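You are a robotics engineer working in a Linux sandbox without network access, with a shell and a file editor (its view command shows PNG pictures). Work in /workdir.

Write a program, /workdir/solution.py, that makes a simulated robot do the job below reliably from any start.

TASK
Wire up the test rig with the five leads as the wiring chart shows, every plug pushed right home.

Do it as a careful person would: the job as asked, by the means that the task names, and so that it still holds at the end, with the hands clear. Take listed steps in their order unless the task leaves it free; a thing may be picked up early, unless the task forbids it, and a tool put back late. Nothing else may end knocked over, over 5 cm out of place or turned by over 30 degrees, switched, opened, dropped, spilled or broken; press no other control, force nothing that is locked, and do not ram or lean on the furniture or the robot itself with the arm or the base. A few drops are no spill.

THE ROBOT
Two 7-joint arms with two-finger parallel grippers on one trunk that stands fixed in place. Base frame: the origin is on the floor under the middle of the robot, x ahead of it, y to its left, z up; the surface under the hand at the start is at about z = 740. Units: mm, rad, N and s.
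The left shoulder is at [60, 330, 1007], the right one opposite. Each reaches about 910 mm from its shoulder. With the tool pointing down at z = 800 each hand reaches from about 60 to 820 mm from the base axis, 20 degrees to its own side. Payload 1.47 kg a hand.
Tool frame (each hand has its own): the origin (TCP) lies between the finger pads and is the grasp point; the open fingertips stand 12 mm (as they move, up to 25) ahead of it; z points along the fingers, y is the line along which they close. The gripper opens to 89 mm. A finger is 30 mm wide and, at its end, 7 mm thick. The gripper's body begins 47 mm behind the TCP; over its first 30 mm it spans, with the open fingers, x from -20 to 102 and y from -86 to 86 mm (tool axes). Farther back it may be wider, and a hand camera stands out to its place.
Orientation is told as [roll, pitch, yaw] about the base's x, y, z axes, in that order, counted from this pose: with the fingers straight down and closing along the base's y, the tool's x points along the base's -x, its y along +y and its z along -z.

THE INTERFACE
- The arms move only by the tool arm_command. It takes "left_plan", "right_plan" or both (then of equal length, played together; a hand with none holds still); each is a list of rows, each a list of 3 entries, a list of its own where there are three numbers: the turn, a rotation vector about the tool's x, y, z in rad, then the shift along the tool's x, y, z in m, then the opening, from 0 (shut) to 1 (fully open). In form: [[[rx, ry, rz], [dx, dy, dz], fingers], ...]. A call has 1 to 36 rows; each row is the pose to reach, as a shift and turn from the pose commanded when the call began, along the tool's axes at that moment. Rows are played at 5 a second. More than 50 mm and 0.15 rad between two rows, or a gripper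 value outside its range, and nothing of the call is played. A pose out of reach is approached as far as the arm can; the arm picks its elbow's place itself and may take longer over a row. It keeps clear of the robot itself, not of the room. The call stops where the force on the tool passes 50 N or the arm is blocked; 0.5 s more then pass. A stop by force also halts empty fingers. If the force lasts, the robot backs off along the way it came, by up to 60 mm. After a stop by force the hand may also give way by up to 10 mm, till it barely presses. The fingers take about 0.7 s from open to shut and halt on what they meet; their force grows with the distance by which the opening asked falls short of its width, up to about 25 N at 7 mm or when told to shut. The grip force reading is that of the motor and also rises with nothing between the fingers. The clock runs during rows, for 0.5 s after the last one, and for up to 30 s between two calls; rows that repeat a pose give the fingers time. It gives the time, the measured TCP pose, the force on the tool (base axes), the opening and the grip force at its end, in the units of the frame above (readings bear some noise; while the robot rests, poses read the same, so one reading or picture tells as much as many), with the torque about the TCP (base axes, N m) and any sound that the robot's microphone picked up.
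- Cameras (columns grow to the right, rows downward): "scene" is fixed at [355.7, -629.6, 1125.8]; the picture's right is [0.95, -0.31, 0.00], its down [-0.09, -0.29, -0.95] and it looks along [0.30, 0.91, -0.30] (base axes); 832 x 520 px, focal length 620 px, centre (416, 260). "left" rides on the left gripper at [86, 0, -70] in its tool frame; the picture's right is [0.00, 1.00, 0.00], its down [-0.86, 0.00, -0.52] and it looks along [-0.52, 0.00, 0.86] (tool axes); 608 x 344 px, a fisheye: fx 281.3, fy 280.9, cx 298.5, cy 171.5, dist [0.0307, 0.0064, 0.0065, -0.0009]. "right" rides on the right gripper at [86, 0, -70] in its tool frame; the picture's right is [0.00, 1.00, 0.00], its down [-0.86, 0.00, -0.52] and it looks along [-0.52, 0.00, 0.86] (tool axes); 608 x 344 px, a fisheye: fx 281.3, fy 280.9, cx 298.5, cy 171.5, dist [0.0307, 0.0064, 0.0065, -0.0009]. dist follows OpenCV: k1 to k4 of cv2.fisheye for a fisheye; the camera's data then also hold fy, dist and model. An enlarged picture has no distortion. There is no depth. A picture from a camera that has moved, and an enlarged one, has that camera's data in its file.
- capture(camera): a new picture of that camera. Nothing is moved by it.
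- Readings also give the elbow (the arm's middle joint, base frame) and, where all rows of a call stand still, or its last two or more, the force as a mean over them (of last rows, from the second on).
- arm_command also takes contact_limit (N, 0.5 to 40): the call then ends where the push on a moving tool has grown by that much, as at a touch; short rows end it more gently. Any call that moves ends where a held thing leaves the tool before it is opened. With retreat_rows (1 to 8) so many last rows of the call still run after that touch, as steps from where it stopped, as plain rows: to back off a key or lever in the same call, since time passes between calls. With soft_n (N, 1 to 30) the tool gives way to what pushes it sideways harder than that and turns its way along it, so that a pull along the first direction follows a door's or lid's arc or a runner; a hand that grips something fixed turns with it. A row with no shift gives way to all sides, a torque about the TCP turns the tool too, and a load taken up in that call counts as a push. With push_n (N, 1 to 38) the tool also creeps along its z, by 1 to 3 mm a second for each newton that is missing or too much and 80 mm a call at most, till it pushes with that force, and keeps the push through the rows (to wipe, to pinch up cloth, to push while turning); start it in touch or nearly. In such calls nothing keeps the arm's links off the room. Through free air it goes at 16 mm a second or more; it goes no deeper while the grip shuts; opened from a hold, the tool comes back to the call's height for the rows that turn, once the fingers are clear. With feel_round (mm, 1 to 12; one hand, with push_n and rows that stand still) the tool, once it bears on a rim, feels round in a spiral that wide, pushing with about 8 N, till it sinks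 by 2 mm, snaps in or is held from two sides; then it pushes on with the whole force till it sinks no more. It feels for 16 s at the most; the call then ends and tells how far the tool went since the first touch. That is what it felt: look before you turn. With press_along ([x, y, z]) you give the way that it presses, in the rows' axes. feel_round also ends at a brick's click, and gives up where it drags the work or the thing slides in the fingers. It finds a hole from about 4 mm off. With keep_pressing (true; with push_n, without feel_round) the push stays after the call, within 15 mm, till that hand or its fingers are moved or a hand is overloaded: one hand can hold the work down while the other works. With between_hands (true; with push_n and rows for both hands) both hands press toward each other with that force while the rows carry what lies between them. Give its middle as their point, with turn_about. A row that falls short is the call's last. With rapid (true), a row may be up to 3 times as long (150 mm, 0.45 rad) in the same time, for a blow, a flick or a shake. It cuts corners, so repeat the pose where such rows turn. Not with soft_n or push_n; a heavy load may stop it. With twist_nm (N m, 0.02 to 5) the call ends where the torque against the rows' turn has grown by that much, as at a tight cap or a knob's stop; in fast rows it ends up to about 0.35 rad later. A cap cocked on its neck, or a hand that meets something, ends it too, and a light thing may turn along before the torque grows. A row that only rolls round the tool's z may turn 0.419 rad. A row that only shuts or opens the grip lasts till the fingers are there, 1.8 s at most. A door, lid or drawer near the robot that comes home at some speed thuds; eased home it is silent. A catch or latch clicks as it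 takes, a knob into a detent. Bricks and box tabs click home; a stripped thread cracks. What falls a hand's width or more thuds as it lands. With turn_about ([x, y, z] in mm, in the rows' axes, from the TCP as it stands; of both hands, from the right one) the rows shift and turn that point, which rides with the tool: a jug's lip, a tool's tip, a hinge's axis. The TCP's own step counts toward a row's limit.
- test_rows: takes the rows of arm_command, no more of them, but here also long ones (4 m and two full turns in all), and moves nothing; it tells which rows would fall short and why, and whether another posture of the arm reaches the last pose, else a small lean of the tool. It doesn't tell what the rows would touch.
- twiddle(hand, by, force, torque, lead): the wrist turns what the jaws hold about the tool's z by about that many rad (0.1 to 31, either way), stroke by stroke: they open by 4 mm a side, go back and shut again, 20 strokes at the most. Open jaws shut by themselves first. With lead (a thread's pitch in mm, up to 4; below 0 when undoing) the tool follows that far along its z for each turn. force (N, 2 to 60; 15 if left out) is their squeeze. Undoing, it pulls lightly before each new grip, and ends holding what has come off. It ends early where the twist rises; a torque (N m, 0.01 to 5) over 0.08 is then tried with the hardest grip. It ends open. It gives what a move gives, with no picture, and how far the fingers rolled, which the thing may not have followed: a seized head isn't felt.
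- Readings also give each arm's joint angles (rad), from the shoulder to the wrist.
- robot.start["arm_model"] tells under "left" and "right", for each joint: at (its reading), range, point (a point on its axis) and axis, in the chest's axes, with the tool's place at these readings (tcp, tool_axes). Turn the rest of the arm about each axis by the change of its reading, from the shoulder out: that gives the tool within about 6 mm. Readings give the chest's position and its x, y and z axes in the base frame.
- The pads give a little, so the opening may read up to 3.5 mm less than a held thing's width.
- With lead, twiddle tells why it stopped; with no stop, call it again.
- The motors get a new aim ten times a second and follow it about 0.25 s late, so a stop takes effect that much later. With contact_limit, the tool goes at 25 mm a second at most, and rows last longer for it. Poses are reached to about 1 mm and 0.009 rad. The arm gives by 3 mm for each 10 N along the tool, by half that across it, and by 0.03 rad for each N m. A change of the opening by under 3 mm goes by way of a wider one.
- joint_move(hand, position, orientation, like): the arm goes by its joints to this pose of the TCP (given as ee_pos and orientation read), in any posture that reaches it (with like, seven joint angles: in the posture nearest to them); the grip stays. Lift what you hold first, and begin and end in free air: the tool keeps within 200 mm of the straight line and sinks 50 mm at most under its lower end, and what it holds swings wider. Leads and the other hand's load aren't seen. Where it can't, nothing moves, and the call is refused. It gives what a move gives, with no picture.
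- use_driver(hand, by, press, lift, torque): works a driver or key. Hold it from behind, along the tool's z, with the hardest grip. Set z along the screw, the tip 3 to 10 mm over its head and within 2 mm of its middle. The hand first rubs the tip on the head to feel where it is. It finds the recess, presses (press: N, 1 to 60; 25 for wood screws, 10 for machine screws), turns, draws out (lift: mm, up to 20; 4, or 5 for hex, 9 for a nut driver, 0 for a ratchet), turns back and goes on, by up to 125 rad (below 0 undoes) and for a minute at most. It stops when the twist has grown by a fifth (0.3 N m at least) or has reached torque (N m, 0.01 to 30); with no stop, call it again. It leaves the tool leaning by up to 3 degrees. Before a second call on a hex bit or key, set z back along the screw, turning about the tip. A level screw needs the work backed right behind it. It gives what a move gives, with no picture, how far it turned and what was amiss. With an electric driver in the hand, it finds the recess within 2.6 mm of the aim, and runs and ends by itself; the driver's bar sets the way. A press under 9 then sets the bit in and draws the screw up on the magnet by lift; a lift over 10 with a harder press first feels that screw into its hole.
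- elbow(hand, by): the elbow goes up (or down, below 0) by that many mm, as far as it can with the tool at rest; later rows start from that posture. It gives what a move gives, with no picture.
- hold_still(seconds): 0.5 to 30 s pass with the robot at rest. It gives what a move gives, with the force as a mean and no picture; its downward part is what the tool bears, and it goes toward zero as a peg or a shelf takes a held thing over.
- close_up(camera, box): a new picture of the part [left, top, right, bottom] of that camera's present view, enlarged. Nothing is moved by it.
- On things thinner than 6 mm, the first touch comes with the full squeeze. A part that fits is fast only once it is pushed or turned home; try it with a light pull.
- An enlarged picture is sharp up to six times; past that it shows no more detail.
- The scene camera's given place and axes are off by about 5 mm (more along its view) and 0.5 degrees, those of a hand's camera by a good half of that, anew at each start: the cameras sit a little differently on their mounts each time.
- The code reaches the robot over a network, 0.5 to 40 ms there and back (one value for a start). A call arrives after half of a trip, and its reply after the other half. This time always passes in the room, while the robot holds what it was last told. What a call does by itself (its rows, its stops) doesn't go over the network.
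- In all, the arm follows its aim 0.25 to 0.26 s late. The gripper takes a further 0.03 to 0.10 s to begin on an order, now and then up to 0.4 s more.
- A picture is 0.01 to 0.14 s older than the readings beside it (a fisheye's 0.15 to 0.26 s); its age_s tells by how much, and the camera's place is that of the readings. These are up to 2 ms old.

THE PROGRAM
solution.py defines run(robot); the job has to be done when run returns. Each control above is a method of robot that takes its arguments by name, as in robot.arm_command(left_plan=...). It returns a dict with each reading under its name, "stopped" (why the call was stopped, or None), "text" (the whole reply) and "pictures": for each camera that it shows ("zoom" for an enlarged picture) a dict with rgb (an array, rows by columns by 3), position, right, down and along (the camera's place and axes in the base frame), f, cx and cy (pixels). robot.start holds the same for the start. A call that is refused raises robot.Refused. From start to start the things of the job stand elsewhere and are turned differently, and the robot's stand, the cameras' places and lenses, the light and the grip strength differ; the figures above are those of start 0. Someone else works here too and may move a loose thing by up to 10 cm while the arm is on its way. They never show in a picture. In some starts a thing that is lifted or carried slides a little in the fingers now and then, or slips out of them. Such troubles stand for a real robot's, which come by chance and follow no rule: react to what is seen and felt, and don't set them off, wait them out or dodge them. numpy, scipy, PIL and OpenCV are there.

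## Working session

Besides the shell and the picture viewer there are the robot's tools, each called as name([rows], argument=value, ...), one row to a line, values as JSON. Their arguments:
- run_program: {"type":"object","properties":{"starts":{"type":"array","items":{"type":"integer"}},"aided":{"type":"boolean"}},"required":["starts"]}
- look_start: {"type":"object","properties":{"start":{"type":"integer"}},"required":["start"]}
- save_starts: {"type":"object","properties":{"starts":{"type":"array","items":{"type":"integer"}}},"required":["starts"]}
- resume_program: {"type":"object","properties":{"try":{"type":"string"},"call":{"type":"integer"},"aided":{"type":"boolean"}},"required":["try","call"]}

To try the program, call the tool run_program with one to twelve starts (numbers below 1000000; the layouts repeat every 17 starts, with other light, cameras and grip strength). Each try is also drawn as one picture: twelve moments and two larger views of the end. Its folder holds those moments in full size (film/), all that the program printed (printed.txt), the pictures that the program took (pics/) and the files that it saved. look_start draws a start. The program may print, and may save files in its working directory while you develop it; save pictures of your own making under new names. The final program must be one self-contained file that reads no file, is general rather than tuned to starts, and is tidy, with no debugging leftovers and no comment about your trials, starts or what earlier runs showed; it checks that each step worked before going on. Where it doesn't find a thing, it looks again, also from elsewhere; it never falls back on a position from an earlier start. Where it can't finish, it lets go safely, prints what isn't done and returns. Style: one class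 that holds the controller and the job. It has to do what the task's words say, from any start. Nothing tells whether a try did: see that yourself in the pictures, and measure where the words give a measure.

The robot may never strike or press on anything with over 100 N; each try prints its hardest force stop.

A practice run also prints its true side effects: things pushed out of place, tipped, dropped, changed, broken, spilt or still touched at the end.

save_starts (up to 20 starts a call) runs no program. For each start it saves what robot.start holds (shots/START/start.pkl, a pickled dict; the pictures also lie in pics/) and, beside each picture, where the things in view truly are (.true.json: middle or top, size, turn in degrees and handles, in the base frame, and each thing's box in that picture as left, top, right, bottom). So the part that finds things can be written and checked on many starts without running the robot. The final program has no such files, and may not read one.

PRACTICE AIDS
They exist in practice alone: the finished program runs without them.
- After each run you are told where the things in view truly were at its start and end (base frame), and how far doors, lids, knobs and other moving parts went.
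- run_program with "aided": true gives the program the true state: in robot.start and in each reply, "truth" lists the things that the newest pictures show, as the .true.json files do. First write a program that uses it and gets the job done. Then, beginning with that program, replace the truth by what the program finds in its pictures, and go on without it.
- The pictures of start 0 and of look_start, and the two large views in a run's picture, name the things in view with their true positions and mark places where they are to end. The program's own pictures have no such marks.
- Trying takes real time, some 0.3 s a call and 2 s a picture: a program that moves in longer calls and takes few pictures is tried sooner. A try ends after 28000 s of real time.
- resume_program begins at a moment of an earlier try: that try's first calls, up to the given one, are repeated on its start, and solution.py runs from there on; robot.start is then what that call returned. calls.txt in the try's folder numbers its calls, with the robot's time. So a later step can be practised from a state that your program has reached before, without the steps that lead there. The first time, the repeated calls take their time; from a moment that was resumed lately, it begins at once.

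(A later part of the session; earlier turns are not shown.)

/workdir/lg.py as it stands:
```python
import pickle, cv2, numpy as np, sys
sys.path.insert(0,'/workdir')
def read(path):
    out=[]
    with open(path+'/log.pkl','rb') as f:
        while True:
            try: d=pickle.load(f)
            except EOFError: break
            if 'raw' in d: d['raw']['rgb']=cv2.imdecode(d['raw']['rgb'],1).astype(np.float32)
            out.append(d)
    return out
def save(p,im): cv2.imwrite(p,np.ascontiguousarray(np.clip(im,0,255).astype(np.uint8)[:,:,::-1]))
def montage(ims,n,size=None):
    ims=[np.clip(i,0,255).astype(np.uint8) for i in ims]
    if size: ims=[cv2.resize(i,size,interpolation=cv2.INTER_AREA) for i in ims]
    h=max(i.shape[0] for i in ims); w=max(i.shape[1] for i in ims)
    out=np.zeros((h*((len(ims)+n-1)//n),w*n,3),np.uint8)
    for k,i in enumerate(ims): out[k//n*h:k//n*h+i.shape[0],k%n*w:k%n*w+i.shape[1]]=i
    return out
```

run_program(starts=[1,2,3,6,7,8,9,11], aided=true)

```text
start 1: the program ran to its end; ended at 141 s after 86 calls; force stops 0; side effects: none; picture: runs/009_start1/film.png
truly, at the start (base frame, mm): red power lead middle [471.0, 366.0, 743.0]; yellow power plug middle [534.0, 435.0, 746.0], turned -62.0 degrees; yellow power plug middle [564.0, 379.0, 746.0], turned -62.0 degrees; red power lead middle [484.0, -26.0, 743.0]; yellow power plug middle [546.0, 44.0, 746.0], turned -62.0 degrees; yellow power plug middle [577.0, -12.0, 746.0], turned -61.0 degrees; black motor lead middle [480.0, 253.0, 743.0]; orange motor plug middle [559.0, 299.0, 746.0], turned -80.0 degrees; orange motor plug middle [570.0, 236.0, 746.0], turned -80.0 degrees; blue signal lead middle [455.0, 106.0, 743.0]; white signal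 plug middle [513.0, 177.0, 746.0], turned -60.0 degrees; white signal plug middle [546.0, 122.0, 746.0], turned -60.0 degrees; blue signal lead middle [459.0, -174.0, 743.0]; white signal plug middle [528.0, -114.0, 746.0], turned -69.0 degrees; white signal plug middle [551.0, -173.0, 746.0], turned -69.0 degrees
truly, at the end (base frame, mm): red power lead middle [472.0, 365.0, 743.0]; yellow power plug middle [534.0, 435.0, 746.0], turned -61.0 degrees; yellow power plug middle [565.0, 380.0, 746.0], turned -62.0 degrees; red power lead middle [484.0, -26.0, 743.0]; yellow power plug middle [546.0, 44.0, 746.0], turned -62.0 degrees; yellow power plug middle [577.0, -12.0, 746.0], turned -61.0 degrees; black motor lead middle [481.0, 251.0, 743.0]; orange motor plug middle [559.0, 299.0, 746.0], turned -79.0 degrees; orange motor plug middle [571.0, 235.0, 746.0], turned -80.0 degrees; blue signal lead middle [454.0, 106.0, 743.0]; white signal plug middle [514.0, 177.0, 746.0], turned -59.0 degrees; white signal plug middle [544.0, 122.0, 746.0], turned -59.0 degrees; blue signal lead middle [459.0, -174.0, 743.0]; white signal plug middle [528.0, -114.0, 746.0], turned -69.0 degrees; white signal plug middle [551.0, -173.0, 746.0], turned -69.0 degrees; wiring chart middle [871.0, 82.0, 873.0], turned -93.0 degrees
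   [look 0 look_from find_rig t 5.5 ]
      jm left [ 1.71  1.09 -2.09  2.04  0.9   1.76  2.61] [ 1.71  1.09 -2.1   2.04  0.9   1.76  2.61]
   [look 1 look_from calibrate t 15.8 ]
      jm left [ 0.25 -0.26  0.    2.13  0.    1.27 -2.89] [ 0.28 -0.26 -0.02  2.13 -0.01  1.27 -2.89]
   [look 2 look_from calibrate t 29.3 ]
      jm left [ 2.05  0.64 -2.1   2.09  0.55  1.44  2.91] [ 2.    0.71 -2.08  2.09  0.61  1.47  2.86]
   [look 3 look_from calibrate t 43.5 ]
   [look 4 look_from calibrate t 47.1 ]
   [look 5 look_from calibrate t 50.6 ]
left [649.47 411.15 739.9    0.  ] [ 4.18 -5.96 -0.21  1.05  0.43 -0.18]
   [look 6 look_from run t 54.5 ]
      jm left [ 0.25 -0.26  0.    2.13  0.    1.27 -2.89] [ 0.29 -0.25 -0.04  2.12 -0.01  1.27 -2.88]
   [look 7 look_from run t 66.4 ]
      jm right [ 0.42 -0.17  0.02  2.04  0.    1.27 -2.71] [ 0.42 -0.17  0.01  2.04  0.    1.27 -2.71]
   [look 8 look_from calibrate t 75.9 ]
   [look 9 look_from calibrate t 78.7 ]
   [look 10 look_from calibrate t 82.4 ]
   [look 11 look_from calibrate t 86.1 ]
   [look 12 look_from calibrate t 89.3 ]
   [look 13 look_from calibrate t 92.5 ]
True
right [649.56 410.99 739.93   0.  ] [ 0.4  -3.22 -4.84  0.08 -0.64  0.03]
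      jm left [ 0.25 -0.26  0.    2.13  0.    1.27 -2.89] [ 0.29 -0.26 -0.03  2.13 -0.01  1.27 -2.89]
   [look 14 run <module> t 102.8 ]
closed 17.0 28.0
   [look 15 run <module> t 108.8 ]
   [look 16 run <module> t 117.1 ]
closed 20.1 28.0
   [look 17 run <module> t 122.8 ]
   [look 18 run <module> t 131.0 ]
closed 16.2 27.6
   [look 19 run <module> t 136.9 ]

start 2: the program ran to its end; ended at 147 s after 84 calls; force stops 0; side effects: none; picture: runs/009_start2/film.png
truly, at the start (base frame, mm): red power lead middle [566.0, 449.0, 743.0]; yellow power plug middle [660.0, 454.0, 746.0], turned -107.0 degrees; yellow power plug middle [641.0, 393.0, 746.0], turned -107.0 degrees; red power lead middle [521.0, 8.0, 743.0]; yellow power plug middle [613.0, 20.0, 746.0], turned -102.0 degrees; yellow power plug middle [600.0, -42.0, 746.0], turned -103.0 degrees; black motor lead middle [504.0, 213.0, 743.0]; orange motor plug middle [574.0, 272.0, 746.0], turned -71.0 degrees; orange motor plug middle [595.0, 212.0, 746.0], turned -71.0 degrees; blue signal lead middle [528.0, 90.0, 743.0]; white signal plug middle [614.0, 127.0, 746.0], turned -86.0 degrees; white signal plug middle [613.0, 67.0, 746.0], turned -83.0 degrees; blue signal lead middle [558.0, -157.0, 743.0]; white signal plug middle [644.0, -123.0, 746.0], turned -89.0 degrees; white signal plug middle [645.0, -187.0, 746.0], turned -89.0 degrees
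truly, at the end (base frame, mm): red power lead middle [566.0, 449.0, 743.0]; yellow power plug middle [660.0, 454.0, 746.0], turned -107.0 degrees; yellow power plug middle [641.0, 393.0, 746.0], turned -107.0 degrees; red power lead middle [521.0, 9.0, 743.0]; yellow power plug middle [613.0, 20.0, 746.0], turned -102.0 degrees; yellow power plug middle [600.0, -42.0, 746.0], turned -103.0 degrees; black motor lead middle [504.0, 213.0, 743.0]; orange motor plug middle [574.0, 272.0, 746.0], turned -70.0 degrees; orange motor plug middle [595.0, 212.0, 746.0], turned -71.0 degrees; blue signal lead middle [528.0, 93.0, 743.0]; white signal plug middle [615.0, 127.0, 746.0], turned -87.0 degrees; white signal plug middle [614.0, 67.0, 746.0], turned -86.0 degrees; blue signal lead middle [558.0, -157.0, 743.0]; white signal plug middle [644.0, -123.0, 746.0], turned -89.0 degrees; white signal plug middle [645.0, -187.0, 746.0], turned -89.0 degrees; wiring chart middle [942.0, 170.0, 873.0], turned -82.0 degrees
      jm left [ 1.71  1.09 -2.1   2.04  0.9   1.76  2.61] [ 1.7   1.1  -2.1   2.04  0.91  1.77  2.61]
   [look 0 look_from find_rig t 12.1 ]
   [look 1 look_from calibrate t 16.4 ]
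      jm left [ 0.25 -0.26  0.    2.13  0.    1.27 -2.89] [ 0.29 -0.25 -0.04  2.12 -0.01  1.27 -2.88]
   [look 2 look_from calibrate t 30.4 ]
      jm left [ 1.71  1.09 -2.1   2.04  0.9   1.76  2.61] [ 1.71  1.09 -2.09  2.04  0.9   1.76  2.61]
   [look 3 look_from calibrate t 43.5 ]
   [look 4 look_from calibrate t 47.2 ]
   [look 5 look_from calibrate t 50.7 ]
left [700.04 410.61 739.74   0.  ] [-0.71 -1.11 -2.26 -0.42  0.56  0.07]
   [look 6 look_from run t 54.7 ]
      jm left [ 0.25 -0.26  0.    2.13  0.    1.27 -2.89] [ 0.29 -0.26 -0.04  2.13 -0.01  1.27 -2.88]
   [look 7 look_from run t 67.5 ]
      jm right [ 0.42 -0.17  0.02  2.04  0.    1.27 -2.71] [ 0.42 -0.16  0.01  2.04  0.    1.27 -2.71]
   [look 8 look_from calibrate t 77.3 ]
   [look 9 look_from calibrate t 80.1 ]
   [look 10 look_from calibrate t 84.0 ]
   [look 11 look_from calibrate t 87.7 ]
   [look 12 look_from calibrate t 90.9 ]
   [look 13 look_from calibrate t 94.2 ]
True
right [698.01 410.98 739.12   0.  ] [-2.15  0.04 -1.11  0.19  0.39 -0.13]
      jm left [ 0.25 -0.26  0.    2.13  0.    1.27 -2.89] [ 0.26 -0.26 -0.01  2.13 -0.    1.27 -2.88]
   [look 14 run <module> t 108.8 ]
closed 16.8 25.6
   [look 15 run <module> t 114.6 ]
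   [look 16 run <module> t 123.2 ]
closed 20.2 26.0
   [look 17 run <module> t 129.0 ]
   [look 18 run <module> t 137.2 ]
closed 15.8 26.3
   [look 19 run <module> t 143.0 ]

start 3: the program ran to its end; ended at 148 s after 86 calls; force stops 0; side effects: none; picture: runs/009_start3/film.png
truly, at the start (base frame, mm): red power lead middle [449.0, 461.0, 743.0]; yellow power plug middle [541.0, 477.0, 746.0], turned -100.0 degrees; yellow power plug middle [530.0, 414.0, 746.0], turned -100.0 degrees; red power lead middle [469.0, 6.0, 745.0]; yellow power plug middle [541.0, 68.0, 746.0], turned -71.0 degrees; yellow power plug middle [561.0, 7.0, 746.0], turned -71.0 degrees; black motor lead middle [499.0, 315.0, 743.0]; orange motor plug middle [591.0, 315.0, 746.0], turned -111.0 degrees; orange motor plug middle [568.0, 255.0, 746.0], turned -111.0 degrees; blue signal lead middle [519.0, 204.0, 743.0]; white signal plug middle [610.0, 198.0, 746.0], turned -114.0 degrees; white signal plug middle [584.0, 140.0, 746.0], turned -114.0 degrees; blue signal lead middle [429.0, -58.0, 743.0]; white signal plug middle [503.0, -4.0, 746.0], turned -74.0 degrees; white signal plug middle [521.0, -66.0, 746.0], turned -74.0 degrees; flight controller middle [468.0, -260.0, 744.0], turned 0.0 degrees
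truly, at the end (base frame, mm): red power lead middle [449.0, 459.0, 743.0]; yellow power plug middle [542.0, 477.0, 746.0], turned -99.0 degrees; yellow power plug middle [531.0, 414.0, 746.0], turned -100.0 degrees; red power lead middle [469.0, 6.0, 745.0]; yellow power plug middle [541.0, 68.0, 746.0], turned -71.0 degrees; yellow power plug middle [561.0, 7.0, 746.0], turned -71.0 degrees; black motor lead middle [500.0, 314.0, 743.0]; orange motor plug middle [591.0, 314.0, 746.0], turned -110.0 degrees; orange motor plug middle [571.0, 255.0, 746.0], turned -110.0 degrees; blue signal lead middle [519.0, 205.0, 743.0]; white signal plug middle [610.0, 199.0, 746.0], turned -114.0 degrees; white signal plug middle [584.0, 140.0, 746.0], turned -114.0 degrees; blue signal lead middle [429.0, -58.0, 743.0]; white signal plug middle [503.0, -4.0, 746.0], turned -74.0 degrees; white signal plug middle [521.0, -66.0, 746.0], turned -74.0 degrees; wiring chart middle [906.0, 199.0, 873.0], turned -87.0 degrees
      jm left [ 1.71  1.09 -2.09  2.04  0.9   1.76  2.61] [ 1.71  1.09 -2.09  2.04  0.9   1.76  2.61]
   [look 0 look_from find_rig t 11.4 ]
   [look 1 look_from calibrate t 15.5 ]
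      jm left [ 0.25 -0.26  0.    2.13  0.    1.27 -2.89] [ 0.28 -0.26 -0.02  2.13 -0.01  1.27 -2.88]
   [look 2 look_from calibrate t 29.1 ]
      jm left [ 2.06  0.65 -2.1   2.09  0.55  1.44  2.91] [ 2.    0.71 -2.08  2.09  0.6   1.48  2.86]
   [look 3 look_from calibrate t 43.3 ]
   [look 4 look_from calibrate t 47.0 ]
   [look 5 look_from calibrate t 50.5 ]
left [650.87 461.3  739.96  -0.  ] [ 3.24 -1.65  0.93 -0.39 -0.54 -0.09]
   [look 6 look_from run t 54.3 ]
      jm left [ 0.25 -0.26  0.    2.13  0.    1.27 -2.89] [ 0.28 -0.26 -0.03  2.12 -0.01  1.27 -2.88]
   [look 7 look_from run t 66.3 ]
      jm right [ 0.42 -0.17  0.02  2.04  0.    1.27 -2.71] [ 0.43 -0.16  0.    2.04  0.    1.27 -2.71]
   [look 8 look_from calibrate t 75.4 ]
   [look 9 look_from calibrate t 78.2 ]
   [look 10 look_from calibrate t 82.0 ]
   [look 11 look_from calibrate t 85.8 ]
   [look 12 look_from calibrate t 89.1 ]
   [look 13 look_from calibrate t 92.3 ]
True
right [648.45 460.55 739.73   0.  ] [-0.1  -3.13  2.46  0.14 -0.06 -0.15]
      jm left [ 2.06  0.65 -2.1   2.09  0.55  1.44  2.91] [ 1.99  0.71 -2.08  2.08  0.61  1.48  2.86]
   [look 14 run <module> t 109.6 ]
closed 17.2 22.8
   [look 15 run <module> t 115.7 ]
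   [look 16 run <module> t 124.1 ]
closed 20.1 22.9
   [look 17 run <module> t 130.1 ]
   [look 18 run <module> t 138.1 ]
closed 15.9 22.8
   [look 19 run <module> t 143.9 ]

start 6: the program ran to its end; ended at 155 s after 89 calls; force stops 0; side effects: none; picture: runs/009_start6/film.png
truly, at the start (base frame, mm): red power lead middle [368.0, 340.0, 744.0]; yellow power plug middle [435.0, 406.0, 746.0], turned -65.0 degrees; yellow power plug middle [459.0, 353.0, 747.0], turned -60.0 degrees; red power lead middle [351.0, -4.0, 743.0]; yellow power plug middle [431.0, 45.0, 746.0], turned -78.0 degrees; yellow power plug middle [444.0, -17.0, 746.0], turned -78.0 degrees; black motor lead middle [359.0, 286.0, 745.0]; orange motor plug middle [456.0, 289.0, 746.0], turned -104.0 degrees; orange motor plug middle [424.0, 226.0, 746.0], turned -109.0 degrees; blue signal lead middle [425.0, 241.0, 743.0]; white signal plug middle [509.0, 277.0, 746.0], turned -88.0 degrees; white signal plug middle [512.0, 213.0, 746.0], turned -88.0 degrees; blue signal lead middle [388.0, -113.0, 743.0]; white signal plug middle [466.0, -65.0, 746.0], turned -79.0 degrees; white signal plug middle [478.0, -128.0, 746.0], turned -79.0 degrees; propeller duct middle [480.0, -303.0, 753.0], turned -90.0 degrees
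truly, at the end (base frame, mm): red power lead middle [370.0, 338.0, 744.0]; yellow power plug middle [435.0, 407.0, 746.0], turned -61.0 degrees; yellow power plug middle [460.0, 352.0, 747.0], turned -62.0 degrees; red power lead middle [351.0, -2.0, 743.0]; yellow power plug middle [430.0, 46.0, 746.0], turned -79.0 degrees; yellow power plug middle [444.0, -17.0, 746.0], turned -79.0 degrees; black motor lead middle [359.0, 285.0, 745.0]; orange motor plug middle [455.0, 289.0, 746.0], turned -104.0 degrees; orange motor plug middle [425.0, 224.0, 746.0], turned -109.0 degrees; blue signal lead middle [426.0, 240.0, 743.0]; white signal plug middle [512.0, 275.0, 746.0], turned -91.0 degrees; white signal plug middle [512.0, 213.0, 746.0], turned -86.0 degrees; blue signal lead middle [388.0, -113.0, 743.0]; white signal plug middle [466.0, -65.0, 746.0], turned -79.0 degrees; white signal plug middle [478.0, -128.0, 746.0], turned -79.0 degrees; wiring chart middle [816.0, 212.0, 873.0], turned -90.0 degrees
      jm left [ 1.71  1.09 -2.09  2.04  0.9   1.76  2.61] [ 1.71  1.09 -2.1   2.04  0.9   1.76  2.61]
   [look 0 look_from find_rig t 12.0 ]
   [look 1 look_from calibrate t 15.7 ]
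      jm left [ 0.25 -0.26  0.    2.13  0.    1.27 -2.89] [ 0.27 -0.26 -0.02  2.13 -0.01  1.27 -2.88]
   [look 2 look_from calibrate t 28.7 ]
      jm left [ 2.06  0.65 -2.1   2.09  0.55  1.44  2.91] [ 2.    0.7  -2.08  2.08  0.6   1.47  2.86]
   [look 3 look_from calibrate t 43.8 ]
   [look 4 look_from calibrate t 47.5 ]
   [look 5 look_from calibrate t 51.1 ]
left [550.64 410.79 740.    -0.  ] [-0.31 -2.87  1.98 -0.21  0.01 -0.08]
   [look 6 look_from run t 55.0 ]
      jm left [ 0.25 -0.26  0.    2.13  0.    1.27 -2.89] [ 0.27 -0.26 -0.02  2.13 -0.    1.27 -2.88]
   [look 7 look_from run t 66.9 ]
      jm right [ 0.42 -0.17  0.02  2.04  0.    1.27 -2.71] [ 0.41 -0.17  0.01  2.04  0.    1.27 -2.71]
   [look 8 look_from calibrate t 76.7 ]
   [look 9 look_from calibrate t 79.5 ]
   [look 10 look_from calibrate t 83.4 ]
   [look 11 look_from calibrate t 87.3 ]
   [look 12 look_from calibrate t 90.6 ]
   [look 13 look_from calibrate t 93.9 ]
True
right [548.97 410.5  739.69   0.  ] [-0.54 -3.98 -0.13 -0.21 -0.2  -0.  ]
      jm left [ 0.25 -0.26  0.    2.13  0.    1.27 -2.89] [ 0.31 -0.26 -0.05  2.12 -0.01  1.27 -2.88]
   [look 14 run <module> t 105.0 ]
closed 16.6 27.5
   [look 15 run <module> t 111.1 ]
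      jm left [ 2.06  0.65 -2.1   2.09  0.55  1.44  2.91] [ 2.    0.7  -2.08  2.08  0.6   1.47  2.86]
   [look 16 run <module> t 130.2 ]
      > 132.5 arm_command ["stopped in row 6 (left hand): the force on the tool changed by as much as was asked; the commanded pose now lies on the row's line, as far along as the tool got"]
touch [ 0.83 -0.05  1.52] [-1.5 -0.3  3.9]
closed 19.9 28.0
   [look 17 run <module> t 136.2 ]
   [look 18 run <module> t 144.7 ]
closed 15.9 27.6
   [look 19 run <module> t 150.6 ]

start 7: the program ran to its end; ended at 148 s after 88 calls; force stops 0; side effects: none; picture: runs/009_start7/film.png
truly, at the start (base frame, mm): red power lead middle [461.0, 331.0, 743.0]; yellow power plug middle [526.0, 398.0, 746.0], turned -62.0 degrees; yellow power plug middle [556.0, 341.0, 746.0], turned -62.0 degrees; red power lead middle [395.0, 43.0, 743.0]; yellow power plug middle [488.0, 42.0, 746.0], turned -110.0 degrees; yellow power plug middle [466.0, -18.0, 746.0], turned -110.0 degrees; black motor lead middle [378.0, 232.0, 743.0]; orange motor plug middle [455.0, 282.0, 746.0], turned -77.0 degrees; orange motor plug middle [469.0, 220.0, 746.0], turned -77.0 degrees; blue signal lead middle [474.0, 211.0, 743.0]; white signal plug middle [565.0, 227.0, 746.0], turned -101.0 degrees; white signal plug middle [553.0, 164.0, 746.0], turned -101.0 degrees; blue signal lead middle [451.0, -61.0, 743.0]; white signal plug middle [540.0, -42.0, 746.0], turned -98.0 degrees; white signal plug middle [531.0, -105.0, 746.0], turned -98.0 degrees; flight controller middle [418.0, -310.0, 744.0], turned 0.0 degrees
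truly, at the end (base frame, mm): red power lead middle [461.0, 331.0, 743.0]; yellow power plug middle [524.0, 397.0, 746.0], turned -60.0 degrees; yellow power plug middle [555.0, 342.0, 746.0], turned -63.0 degrees; red power lead middle [395.0, 43.0, 743.0]; yellow power plug middle [488.0, 42.0, 746.0], turned -110.0 degrees; yellow power plug middle [466.0, -18.0, 746.0], turned -110.0 degrees; black motor lead middle [378.0, 233.0, 743.0]; orange motor plug middle [456.0, 282.0, 746.0], turned -77.0 degrees; orange motor plug middle [468.0, 220.0, 746.0], turned -79.0 degrees; blue signal lead middle [475.0, 210.0, 743.0]; white signal plug middle [565.0, 227.0, 746.0], turned -102.0 degrees; white signal plug middle [554.0, 164.0, 746.0], turned -99.0 degrees; blue signal lead middle [451.0, -61.0, 743.0]; white signal plug middle [540.0, -42.0, 746.0], turned -98.0 degrees; white signal plug middle [531.0, -105.0, 746.0], turned -98.0 degrees; wiring chart middle [873.0, 188.0, 873.0], turned -99.0 degrees
      jm left [ 1.71  1.09 -2.09  2.04  0.9   1.76  2.61] [ 1.71  1.09 -2.1   2.04  0.9   1.76  2.61]
   [look 0 look_from find_rig t 10.9 ]
   [look 1 look_from calibrate t 14.8 ]
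      jm left [ 0.25 -0.26  0.    2.13  0.    1.27 -2.89] [ 0.29 -0.26 -0.04  2.13 -0.01  1.27 -2.88]
   [look 2 look_from calibrate t 27.8 ]
      jm left [ 2.06  0.65 -2.1   2.09  0.55  1.44  2.91] [ 2.    0.71 -2.08  2.09  0.6   1.47  2.86]
   [look 3 look_from calibrate t 39.3 ]
   [look 4 look_from calibrate t 43.0 ]
   [look 5 look_from calibrate t 46.4 ]
left [600.46 411.75 739.79  -0.  ] [ 0.2  -1.25  6.6  -0.23  0.71  0.1 ]
   [look 6 look_from run t 50.2 ]
      jm left [ 0.25 -0.26  0.    2.13  0.    1.27 -2.89] [ 0.28 -0.26 -0.03  2.13 -0.01  1.27 -2.88]
   [look 7 look_from run t 61.9 ]
      jm right [ 0.42 -0.17  0.02  2.04  0.    1.27 -2.71] [ 0.44 -0.17 -0.01  2.04 -0.    1.27 -2.71]
   [look 8 look_from calibrate t 71.8 ]
   [look 9 look_from calibrate t 74.5 ]
   [look 10 look_from calibrate t 78.2 ]
   [look 11 look_from calibrate t 81.9 ]
   [look 12 look_from calibrate t 85.1 ]
   [look 13 look_from calibrate t 88.3 ]
True
right [599.83 410.65 739.9    0.  ] [ 0.27  1.27  3.24 -0.28  0.28 -0.2 ]
      jm left [ 0.25 -0.26  0.    2.13  0.    1.27 -2.89] [ 0.3  -0.26 -0.04  2.13 -0.01  1.27 -2.88]
   [look 14 run <module> t 99.7 ]
closed 17.2 23.8
   [look 15 run <module> t 105.5 ]
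   [look 16 run <module> t 113.9 ]
      > 117.1 arm_command ["stopped in row 6 (left hand): the force on the tool changed by as much as was asked; the commanded pose now lies on the row's line, as far along as the tool got"]
touch [-1.13  0.46  1.42] [-0.5 -0.6  1.4]
closed 20.2 23.7
   [look 17 run <module> t 120.9 ]
      jm left [ 2.06  0.65 -2.1   2.09  0.55  1.44  2.91] [ 2.    0.7  -2.09  2.09  0.6   1.47  2.86]
   [look 18 run <module> t 138.7 ]
closed 16.0 23.8
   [look 19 run <module> t 144.5 ]

start 8: the program ran to its end; ended at 155 s after 86 calls; force stops 0; side effects: none; picture: runs/009_start8/film.png
truly, at the start (base frame, mm): red power lead middle [570.0, 465.0, 743.0]; yellow power plug middle [662.0, 451.0, 746.0], turned -119.0 degrees; yellow power plug middle [632.0, 395.0, 746.0], turned -119.0 degrees; red power lead middle [495.0, 67.0, 743.0]; yellow power plug middle [587.0, 50.0, 746.0], turned -121.0 degrees; yellow power plug middle [554.0, -5.0, 746.0], turned -121.0 degrees; black motor lead middle [495.0, 288.0, 743.0]; orange motor plug middle [586.0, 302.0, 746.0], turned -102.0 degrees; orange motor plug middle [572.0, 239.0, 746.0], turned -102.0 degrees; blue signal lead middle [560.0, 202.0, 743.0]; white signal plug middle [654.0, 218.0, 746.0], turned -108.0 degrees; white signal plug middle [634.0, 157.0, 746.0], turned -108.0 degrees; blue signal lead middle [491.0, -85.0, 743.0]; white signal plug middle [581.0, -106.0, 746.0], turned -124.0 degrees; white signal plug middle [545.0, -159.0, 746.0], turned -124.0 degrees; flight controller middle [518.0, -310.0, 744.0], turned 0.0 degrees
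truly, at the end (base frame, mm): red power lead middle [570.0, 465.0, 743.0]; yellow power plug middle [662.0, 451.0, 746.0], turned -119.0 degrees; yellow power plug middle [632.0, 395.0, 746.0], turned -119.0 degrees; red power lead middle [495.0, 69.0, 743.0]; yellow power plug middle [586.0, 50.0, 746.0], turned -122.0 degrees; yellow power plug middle [554.0, -5.0, 746.0], turned -121.0 degrees; black motor lead middle [495.0, 287.0, 743.0]; orange motor plug middle [586.0, 302.0, 746.0], turned -102.0 degrees; orange motor plug middle [572.0, 238.0, 746.0], turned -102.0 degrees; blue signal lead middle [559.0, 200.0, 743.0]; white signal plug middle [653.0, 217.0, 746.0], turned -106.0 degrees; white signal plug middle [634.0, 157.0, 746.0], turned -108.0 degrees; blue signal lead middle [491.0, -85.0, 743.0]; white signal plug middle [581.0, -106.0, 746.0], turned -124.0 degrees; white signal plug middle [545.0, -159.0, 746.0], turned -124.0 degrees; wiring chart middle [911.0, 222.0, 873.0], turned -91.0 degrees
      jm left [ 1.71  1.09 -2.09  2.04  0.9   1.76  2.61] [ 1.71  1.09 -2.1   2.04  0.9   1.76  2.61]
   [look 0 look_from find_rig t 11.7 ]
   [look 1 look_from calibrate t 16.0 ]
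      jm left [ 0.25 -0.26  0.    2.13  0.    1.27 -2.89] [ 0.27 -0.26 -0.02  2.13 -0.01  1.27 -2.88]
   [look 2 look_from calibrate t 30.1 ]
      jm left [ 1.71  1.09 -2.09  2.04  0.9   1.76  2.61] [ 1.7   1.1  -2.1   2.04  0.91  1.77  2.6 ]
   [look 3 look_from calibrate t 46.0 ]
   [look 4 look_from calibrate t 49.6 ]
   [look 5 look_from calibrate t 53.1 ]
left [699.87 410.52 739.88   0.  ] [-0.73  0.8  -1.49 -0.82 -0.09  0.71]
   [look 6 look_from run t 57.0 ]
      jm left [ 0.25 -0.26  0.    2.13  0.    1.27 -2.89] [ 0.27 -0.26 -0.02  2.12 -0.01  1.27 -2.88]
   [look 7 look_from run t 69.1 ]
      jm right [ 0.42 -0.16  0.02  2.04  0.    1.27 -2.71] [ 0.42 -0.17  0.01  2.04  0.    1.27 -2.71]
   [look 8 look_from calibrate t 79.5 ]
   [look 9 look_from calibrate t 82.3 ]
   [look 10 look_from calibrate t 86.2 ]
   [look 11 look_from calibrate t 89.9 ]
   [look 12 look_from calibrate t 93.1 ]
   [look 13 look_from calibrate t 96.3 ]
True
right [698.99 410.82 739.56   0.  ] [ 1.41  3.37  0.87 -0.48  0.18  0.89]
      jm left [ 2.05  0.64 -2.1   2.09  0.55  1.44  2.91] [ 1.99  0.7  -2.08  2.08  0.6   1.48  2.86]
   [look 14 run <module> t 115.7 ]
closed 17.2 27.6
   [look 15 run <module> t 121.5 ]
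   [look 16 run <module> t 130.0 ]
closed 19.9 27.7
   [look 17 run <module> t 135.8 ]
   [look 18 run <module> t 145.5 ]
closed 16.0 28.0
   [look 19 run <module> t 151.3 ]

start 9: the program ran to its end; ended at 150 s after 86 calls; force stops 0; side effects: none; picture: runs/009_start9/film.png
truly, at the start (base frame, mm): red power lead middle [460.0, 437.0, 743.0]; yellow power plug middle [553.0, 431.0, 746.0], turned -114.0 degrees; yellow power plug middle [527.0, 372.0, 746.0], turned -114.0 degrees; red power lead middle [454.0, 4.0, 743.0]; yellow power plug middle [545.0, 27.0, 746.0], turned -96.0 degrees; yellow power plug middle [539.0, -37.0, 746.0], turned -96.0 degrees; black motor lead middle [406.0, 194.0, 745.0]; orange motor plug middle [497.0, 189.0, 746.0], turned -111.0 degrees; orange motor plug middle [474.0, 134.0, 746.0], turned -111.0 degrees; blue signal lead middle [451.0, 151.0, 743.0]; white signal plug middle [541.0, 137.0, 746.0], turned -119.0 degrees; white signal plug middle [510.0, 81.0, 746.0], turned -119.0 degrees; blue signal lead middle [501.0, -83.0, 743.0]; white signal plug middle [592.0, -90.0, 746.0], turned -115.0 degrees; white signal plug middle [565.0, -148.0, 746.0], turned -115.0 degrees; flight controller middle [468.0, -310.0, 744.0], turned 0.0 degrees
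truly, at the end (base frame, mm): red power lead middle [459.0, 436.0, 743.0]; yellow power plug middle [553.0, 430.0, 746.0], turned -113.0 degrees; yellow power plug middle [527.0, 372.0, 746.0], turned -114.0 degrees; red power lead middle [454.0, 4.0, 743.0]; yellow power plug middle [545.0, 27.0, 746.0], turned -96.0 degrees; yellow power plug middle [539.0, -37.0, 746.0], turned -96.0 degrees; black motor lead middle [406.0, 194.0, 744.0]; orange motor plug middle [498.0, 189.0, 746.0], turned -112.0 degrees; orange motor plug middle [473.0, 135.0, 746.0], turned -111.0 degrees; blue signal lead middle [452.0, 152.0, 743.0]; white signal plug middle [541.0, 137.0, 746.0], turned -120.0 degrees; white signal plug middle [510.0, 81.0, 746.0], turned -119.0 degrees; blue signal lead middle [501.0, -83.0, 743.0]; white signal plug middle [592.0, -90.0, 746.0], turned -115.0 degrees; white signal plug middle [565.0, -148.0, 746.0], turned -115.0 degrees; drone camera middle [465.0, -460.0, 751.0], turned 180.0 degrees
      jm left [ 1.71  1.09 -2.09  2.04  0.9   1.76  2.61] [ 1.71  1.09 -2.1   2.05  0.9   1.76  2.61]
   [look 0 look_from find_rig t 11.2 ]
   [look 1 look_from calibrate t 15.3 ]
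      jm left [ 0.25 -0.26  0.    2.13  0.    1.27 -2.89] [ 0.29 -0.26 -0.03  2.12 -0.01  1.27 -2.88]
   [look 2 look_from calibrate t 28.8 ]
      jm left [ 2.06  0.65 -2.1   2.09  0.55  1.44  2.91] [ 2.    0.71 -2.08  2.09  0.6   1.47  2.86]
   [look 3 look_from calibrate t 43.5 ]
   [look 4 look_from calibrate t 47.2 ]
   [look 5 look_from calibrate t 50.8 ]
left [649.56 410.73 740.32   0.  ] [ 2.72  0.3   0.4  -0.25 -0.36  0.28]
   [look 6 look_from run t 54.7 ]
      jm left [ 0.25 -0.26  0.    2.13  0.    1.27 -2.89] [ 0.3  -0.26 -0.04  2.13 -0.01  1.27 -2.88]
   [look 7 look_from run t 66.7 ]
      jm right [ 0.42 -0.17  0.02  2.04  0.    1.27 -2.71] [ 0.44 -0.17 -0.01  2.04 -0.    1.27 -2.71]
   [look 8 look_from calibrate t 76.5 ]
   [look 9 look_from calibrate t 79.4 ]
   [look 10 look_from calibrate t 83.2 ]
   [look 11 look_from calibrate t 86.9 ]
   [look 12 look_from calibrate t 90.2 ]
   [look 13 look_from calibrate t 93.4 ]
True
right [650.9  409.86 739.98  -0.  ] [-2.82  2.79 -1.47 -0.81 -0.2  -0.47]
      jm left [ 2.06  0.65 -2.1   2.09  0.55  1.44  2.91] [ 1.99  0.7  -2.08  2.08  0.6   1.48  2.86]
   [look 14 run <module> t 110.9 ]
closed 17.2 27.7
   [look 15 run <module> t 116.8 ]
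   [look 16 run <module> t 125.5 ]
      > 127.8 arm_command ["stopped in row 6 (left hand): the force on the tool changed by as much as was asked; the commanded pose now lies on the row's line, as far along as the tool got"]
touch [-0.69 -0.37  1.52] [-0.3 -0.3  0.8]
closed 20.2 28.1
   [look 17 run <module> t 131.7 ]
   [look 18 run <module> t 140.4 ]
closed 15.9 28.2
   [look 19 run <module> t 146.2 ]

start 11: the program ran to its end; ended at 153 s after 86 calls; force stops 0; side effects: none; picture: runs/009_start11/film.png
truly, at the start (base frame, mm): red power lead middle [505.0, 478.0, 743.0]; yellow power plug middle [599.0, 473.0, 746.0], turned -113.0 degrees; yellow power plug middle [574.0, 414.0, 746.0], turned -113.0 degrees; red power lead middle [500.0, 2.0, 743.0]; yellow power plug middle [563.0, 71.0, 746.0], turned -62.0 degrees; yellow power plug middle [592.0, 15.0, 746.0], turned -62.0 degrees; black motor lead middle [462.0, 241.0, 743.0]; orange motor plug middle [554.0, 242.0, 746.0], turned -110.0 degrees; orange motor plug middle [532.0, 182.0, 746.0], turned -110.0 degrees; blue signal lead middle [548.0, 160.0, 743.0]; white signal plug middle [632.0, 169.0, 746.0], turned -94.0 degrees; white signal plug middle [627.0, 105.0, 746.0], turned -94.0 degrees; blue signal lead middle [525.0, -80.0, 743.0]; white signal plug middle [617.0, -81.0, 746.0], turned -111.0 degrees; white signal plug middle [594.0, -141.0, 746.0], turned -111.0 degrees; flight controller middle [518.0, -260.0, 744.0], turned 0.0 degrees
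truly, at the end (base frame, mm): red power lead middle [504.0, 476.0, 743.0]; yellow power plug middle [599.0, 473.0, 746.0], turned -112.0 degrees; yellow power plug middle [573.0, 414.0, 746.0], turned -113.0 degrees; red power lead middle [500.0, 2.0, 743.0]; yellow power plug middle [563.0, 71.0, 746.0], turned -62.0 degrees; yellow power plug middle [592.0, 15.0, 746.0], turned -62.0 degrees; black motor lead middle [463.0, 242.0, 743.0]; orange motor plug middle [554.0, 242.0, 746.0], turned -110.0 degrees; orange motor plug middle [532.0, 182.0, 746.0], turned -109.0 degrees; blue signal lead middle [549.0, 163.0, 743.0]; white signal plug middle [633.0, 169.0, 746.0], turned -97.0 degrees; white signal plug middle [627.0, 105.0, 746.0], turned -96.0 degrees; blue signal lead middle [525.0, -80.0, 743.0]; white signal plug middle [617.0, -81.0, 746.0], turned -111.0 degrees; white signal plug middle [594.0, -141.0, 746.0], turned -111.0 degrees; wiring chart middle [957.0, 234.0, 873.0], turned -97.0 degrees
      jm left [ 1.71  1.09 -2.09  2.04  0.9   1.76  2.61] [ 1.71  1.09 -2.1   2.04  0.9   1.76  2.61]
   [look 0 look_from find_rig t 11.7 ]
   [look 1 look_from calibrate t 15.9 ]
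      jm left [ 0.25 -0.26  0.    2.13  0.    1.27 -2.89] [ 0.27 -0.26 -0.02  2.13 -0.01  1.26 -2.89]
   [look 2 look_from calibrate t 30.0 ]
      jm left [ 2.06  0.65 -2.1   2.09  0.55  1.44  2.91] [ 2.    0.7  -2.08  2.08  0.6   1.47  2.86]
   [look 3 look_from calibrate t 46.1 ]
   [look 4 look_from calibrate t 49.8 ]
   [look 5 look_from calibrate t 53.3 ]
left [699.99 460.95 739.64   0.  ] [-1.26  0.02  0.39 -0.31  0.37  0.4 ]
   [look 6 look_from run t 57.3 ]
      jm left [ 0.25 -0.26  0.    2.13  0.    1.27 -2.89] [ 0.31 -0.25 -0.05  2.12 -0.02  1.27 -2.87]
   [look 7 look_from run t 69.5 ]
      jm right [ 0.42 -0.17  0.02  2.04  0.    1.27 -2.71] [ 0.41 -0.17  0.03  2.04  0.01  1.27 -2.71]
   [look 8 look_from calibrate t 79.0 ]
   [look 9 look_from calibrate t 81.8 ]
   [look 10 look_from calibrate t 85.5 ]
   [look 11 look_from calibrate t 88.7 ]
   [look 12 look_from calibrate t 92.0 ]
   [look 13 look_from calibrate t 95.6 ]
True
right [701.74 460.79 739.99  -0.  ] [-2.4   0.95 -4.85 -0.61  0.03 -0.72]
      jm left [ 2.06  0.65 -2.1   2.09  0.55  1.44  2.91] [ 1.99  0.7  -2.08  2.08  0.6   1.48  2.86]
   [look 14 run <module> t 114.6 ]
closed 16.9 27.9
   [look 15 run <module> t 120.5 ]
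   [look 16 run <module> t 128.8 ]
closed 20.2 28.0
   [look 17 run <module> t 134.7 ]
   [look 18 run <module> t 143.0 ]
closed 16.1 27.4
   [look 19 run <module> t 148.8 ]
```

```bash
cd /workdir; python -c "
from lg import *
ims=[]
for r in ['008_start5','009_start1','009_start2','009_start3','009_start6','009_start7','009_start8','009_start9','009_start11']:
    L=read('runs/'+r); ims.append(L[6]['raw']['rgb'][:520])
save('tmp/a.png',montage(ims,3))
"
```

```text
(no output)
```

View /workdir/tmp/a.png

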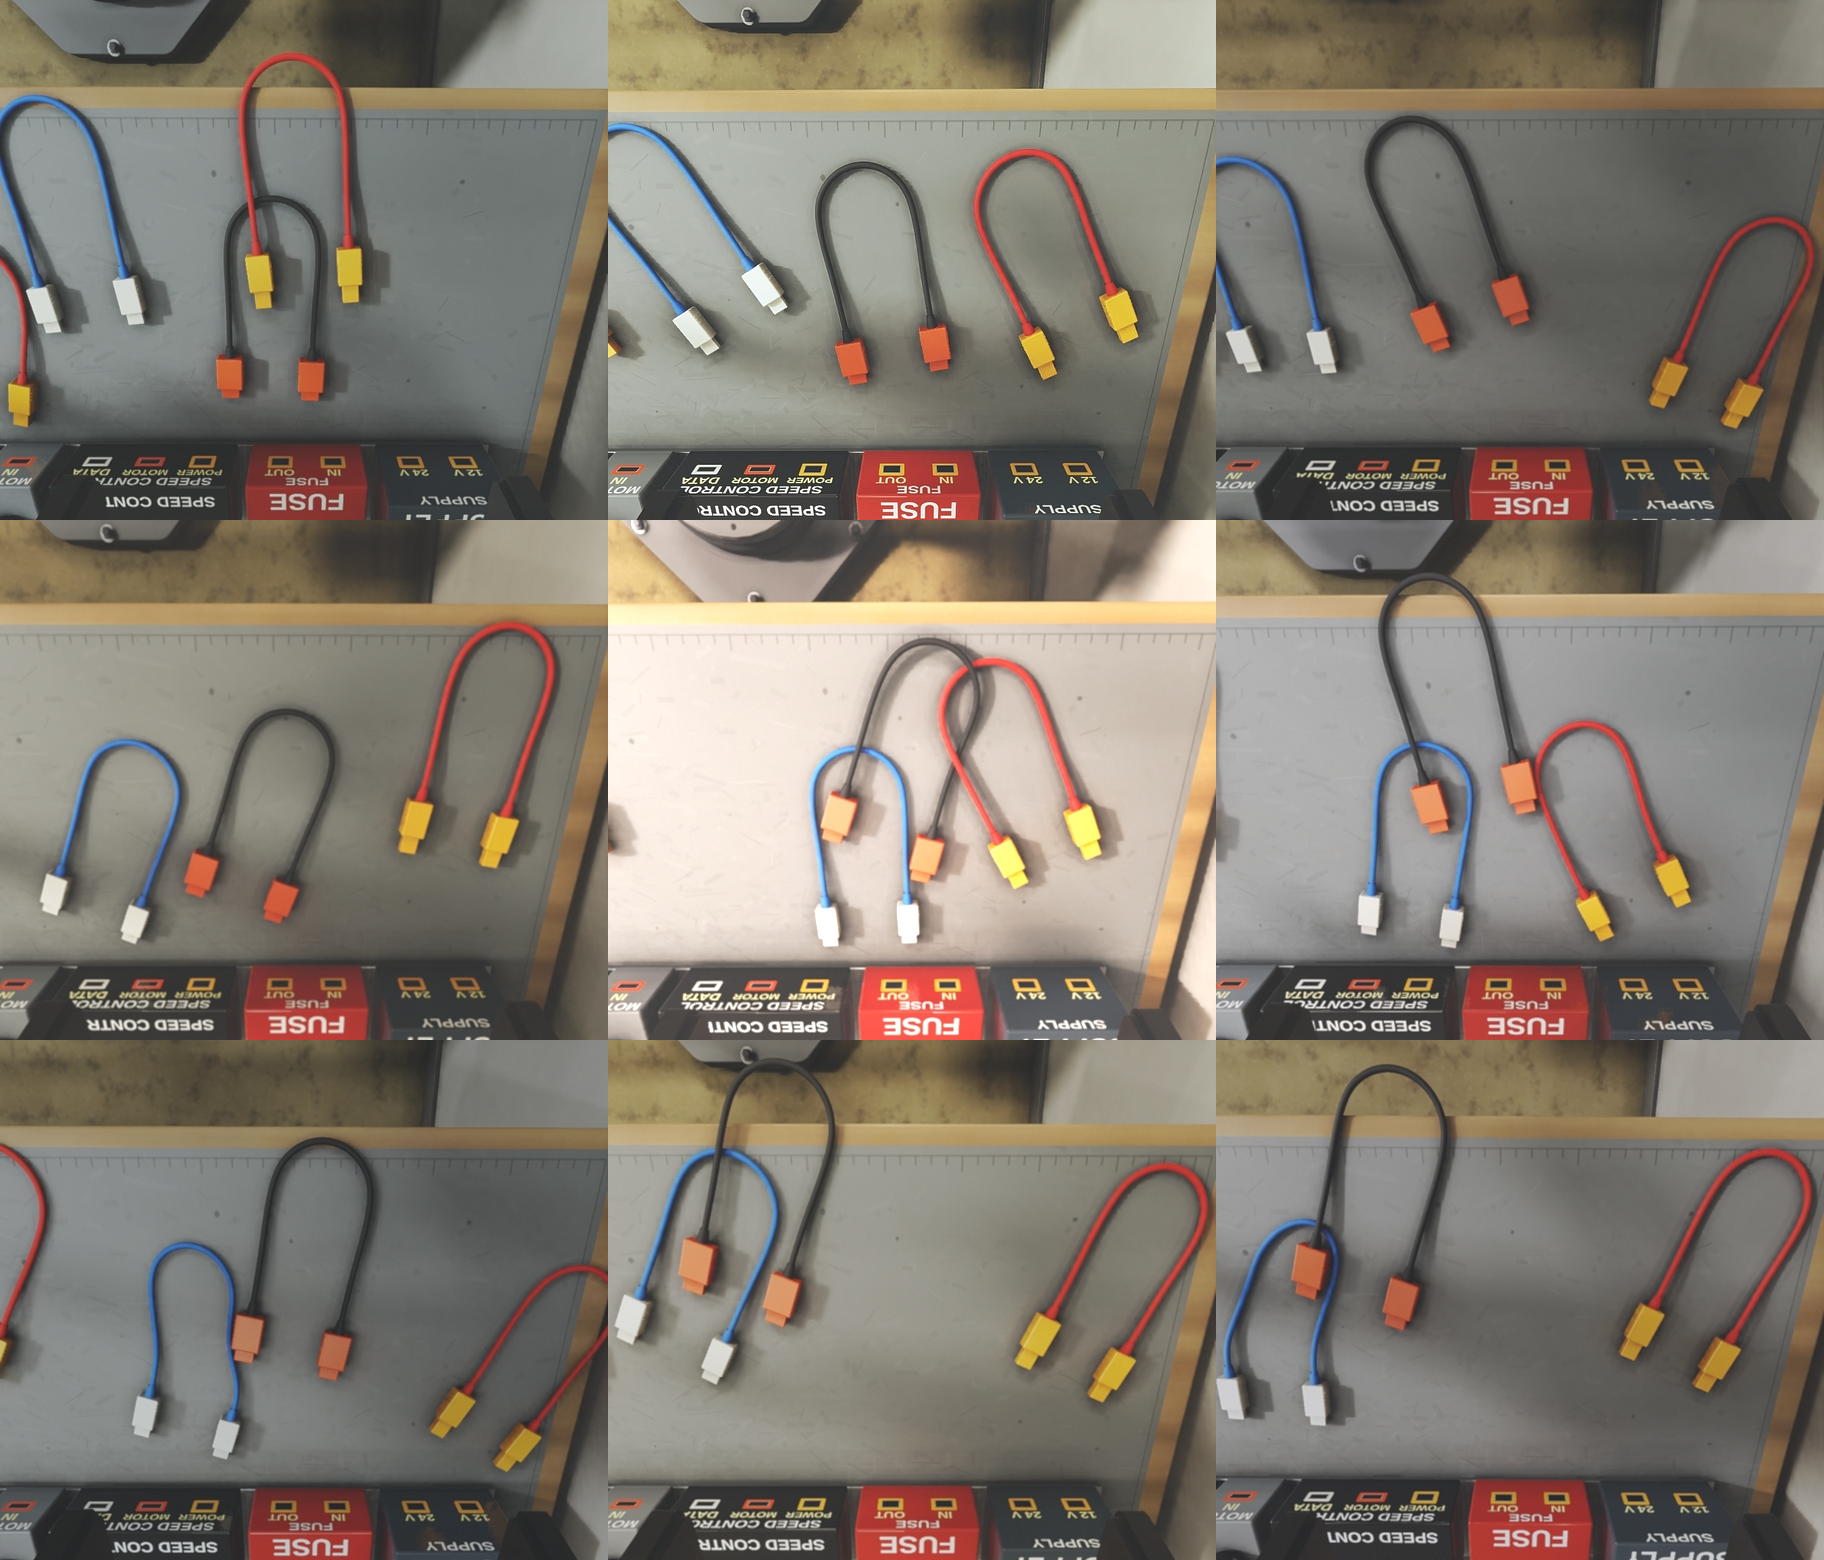

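```bash
cd /workdir; python -c "
from lg import *
ims=[];im2=[]
for r in ['009_start1','009_start2','009_start3','009_start6','009_start7','009_start9']:
    L=read('runs/'+r)
    for d in L:
        if d['note'] and d['note'][0]=='hover': ims.append(d['raw']['rgb'][130:530,150:450])
        if d['note'] and d['note'][0]=='closed': im2.append(cv2.resize(d['raw']['rgb'][30:590,90:510],(300,400),interpolation=cv2.INTER_AREA))
o=lambda a:[a[3*j+i] for i in range(3) for j in range(6)]
save('tmp/a.png',montage(o(ims),6));save('tmp/b.png',montage(o(im2),6))
"
```

```text
(no output)
```

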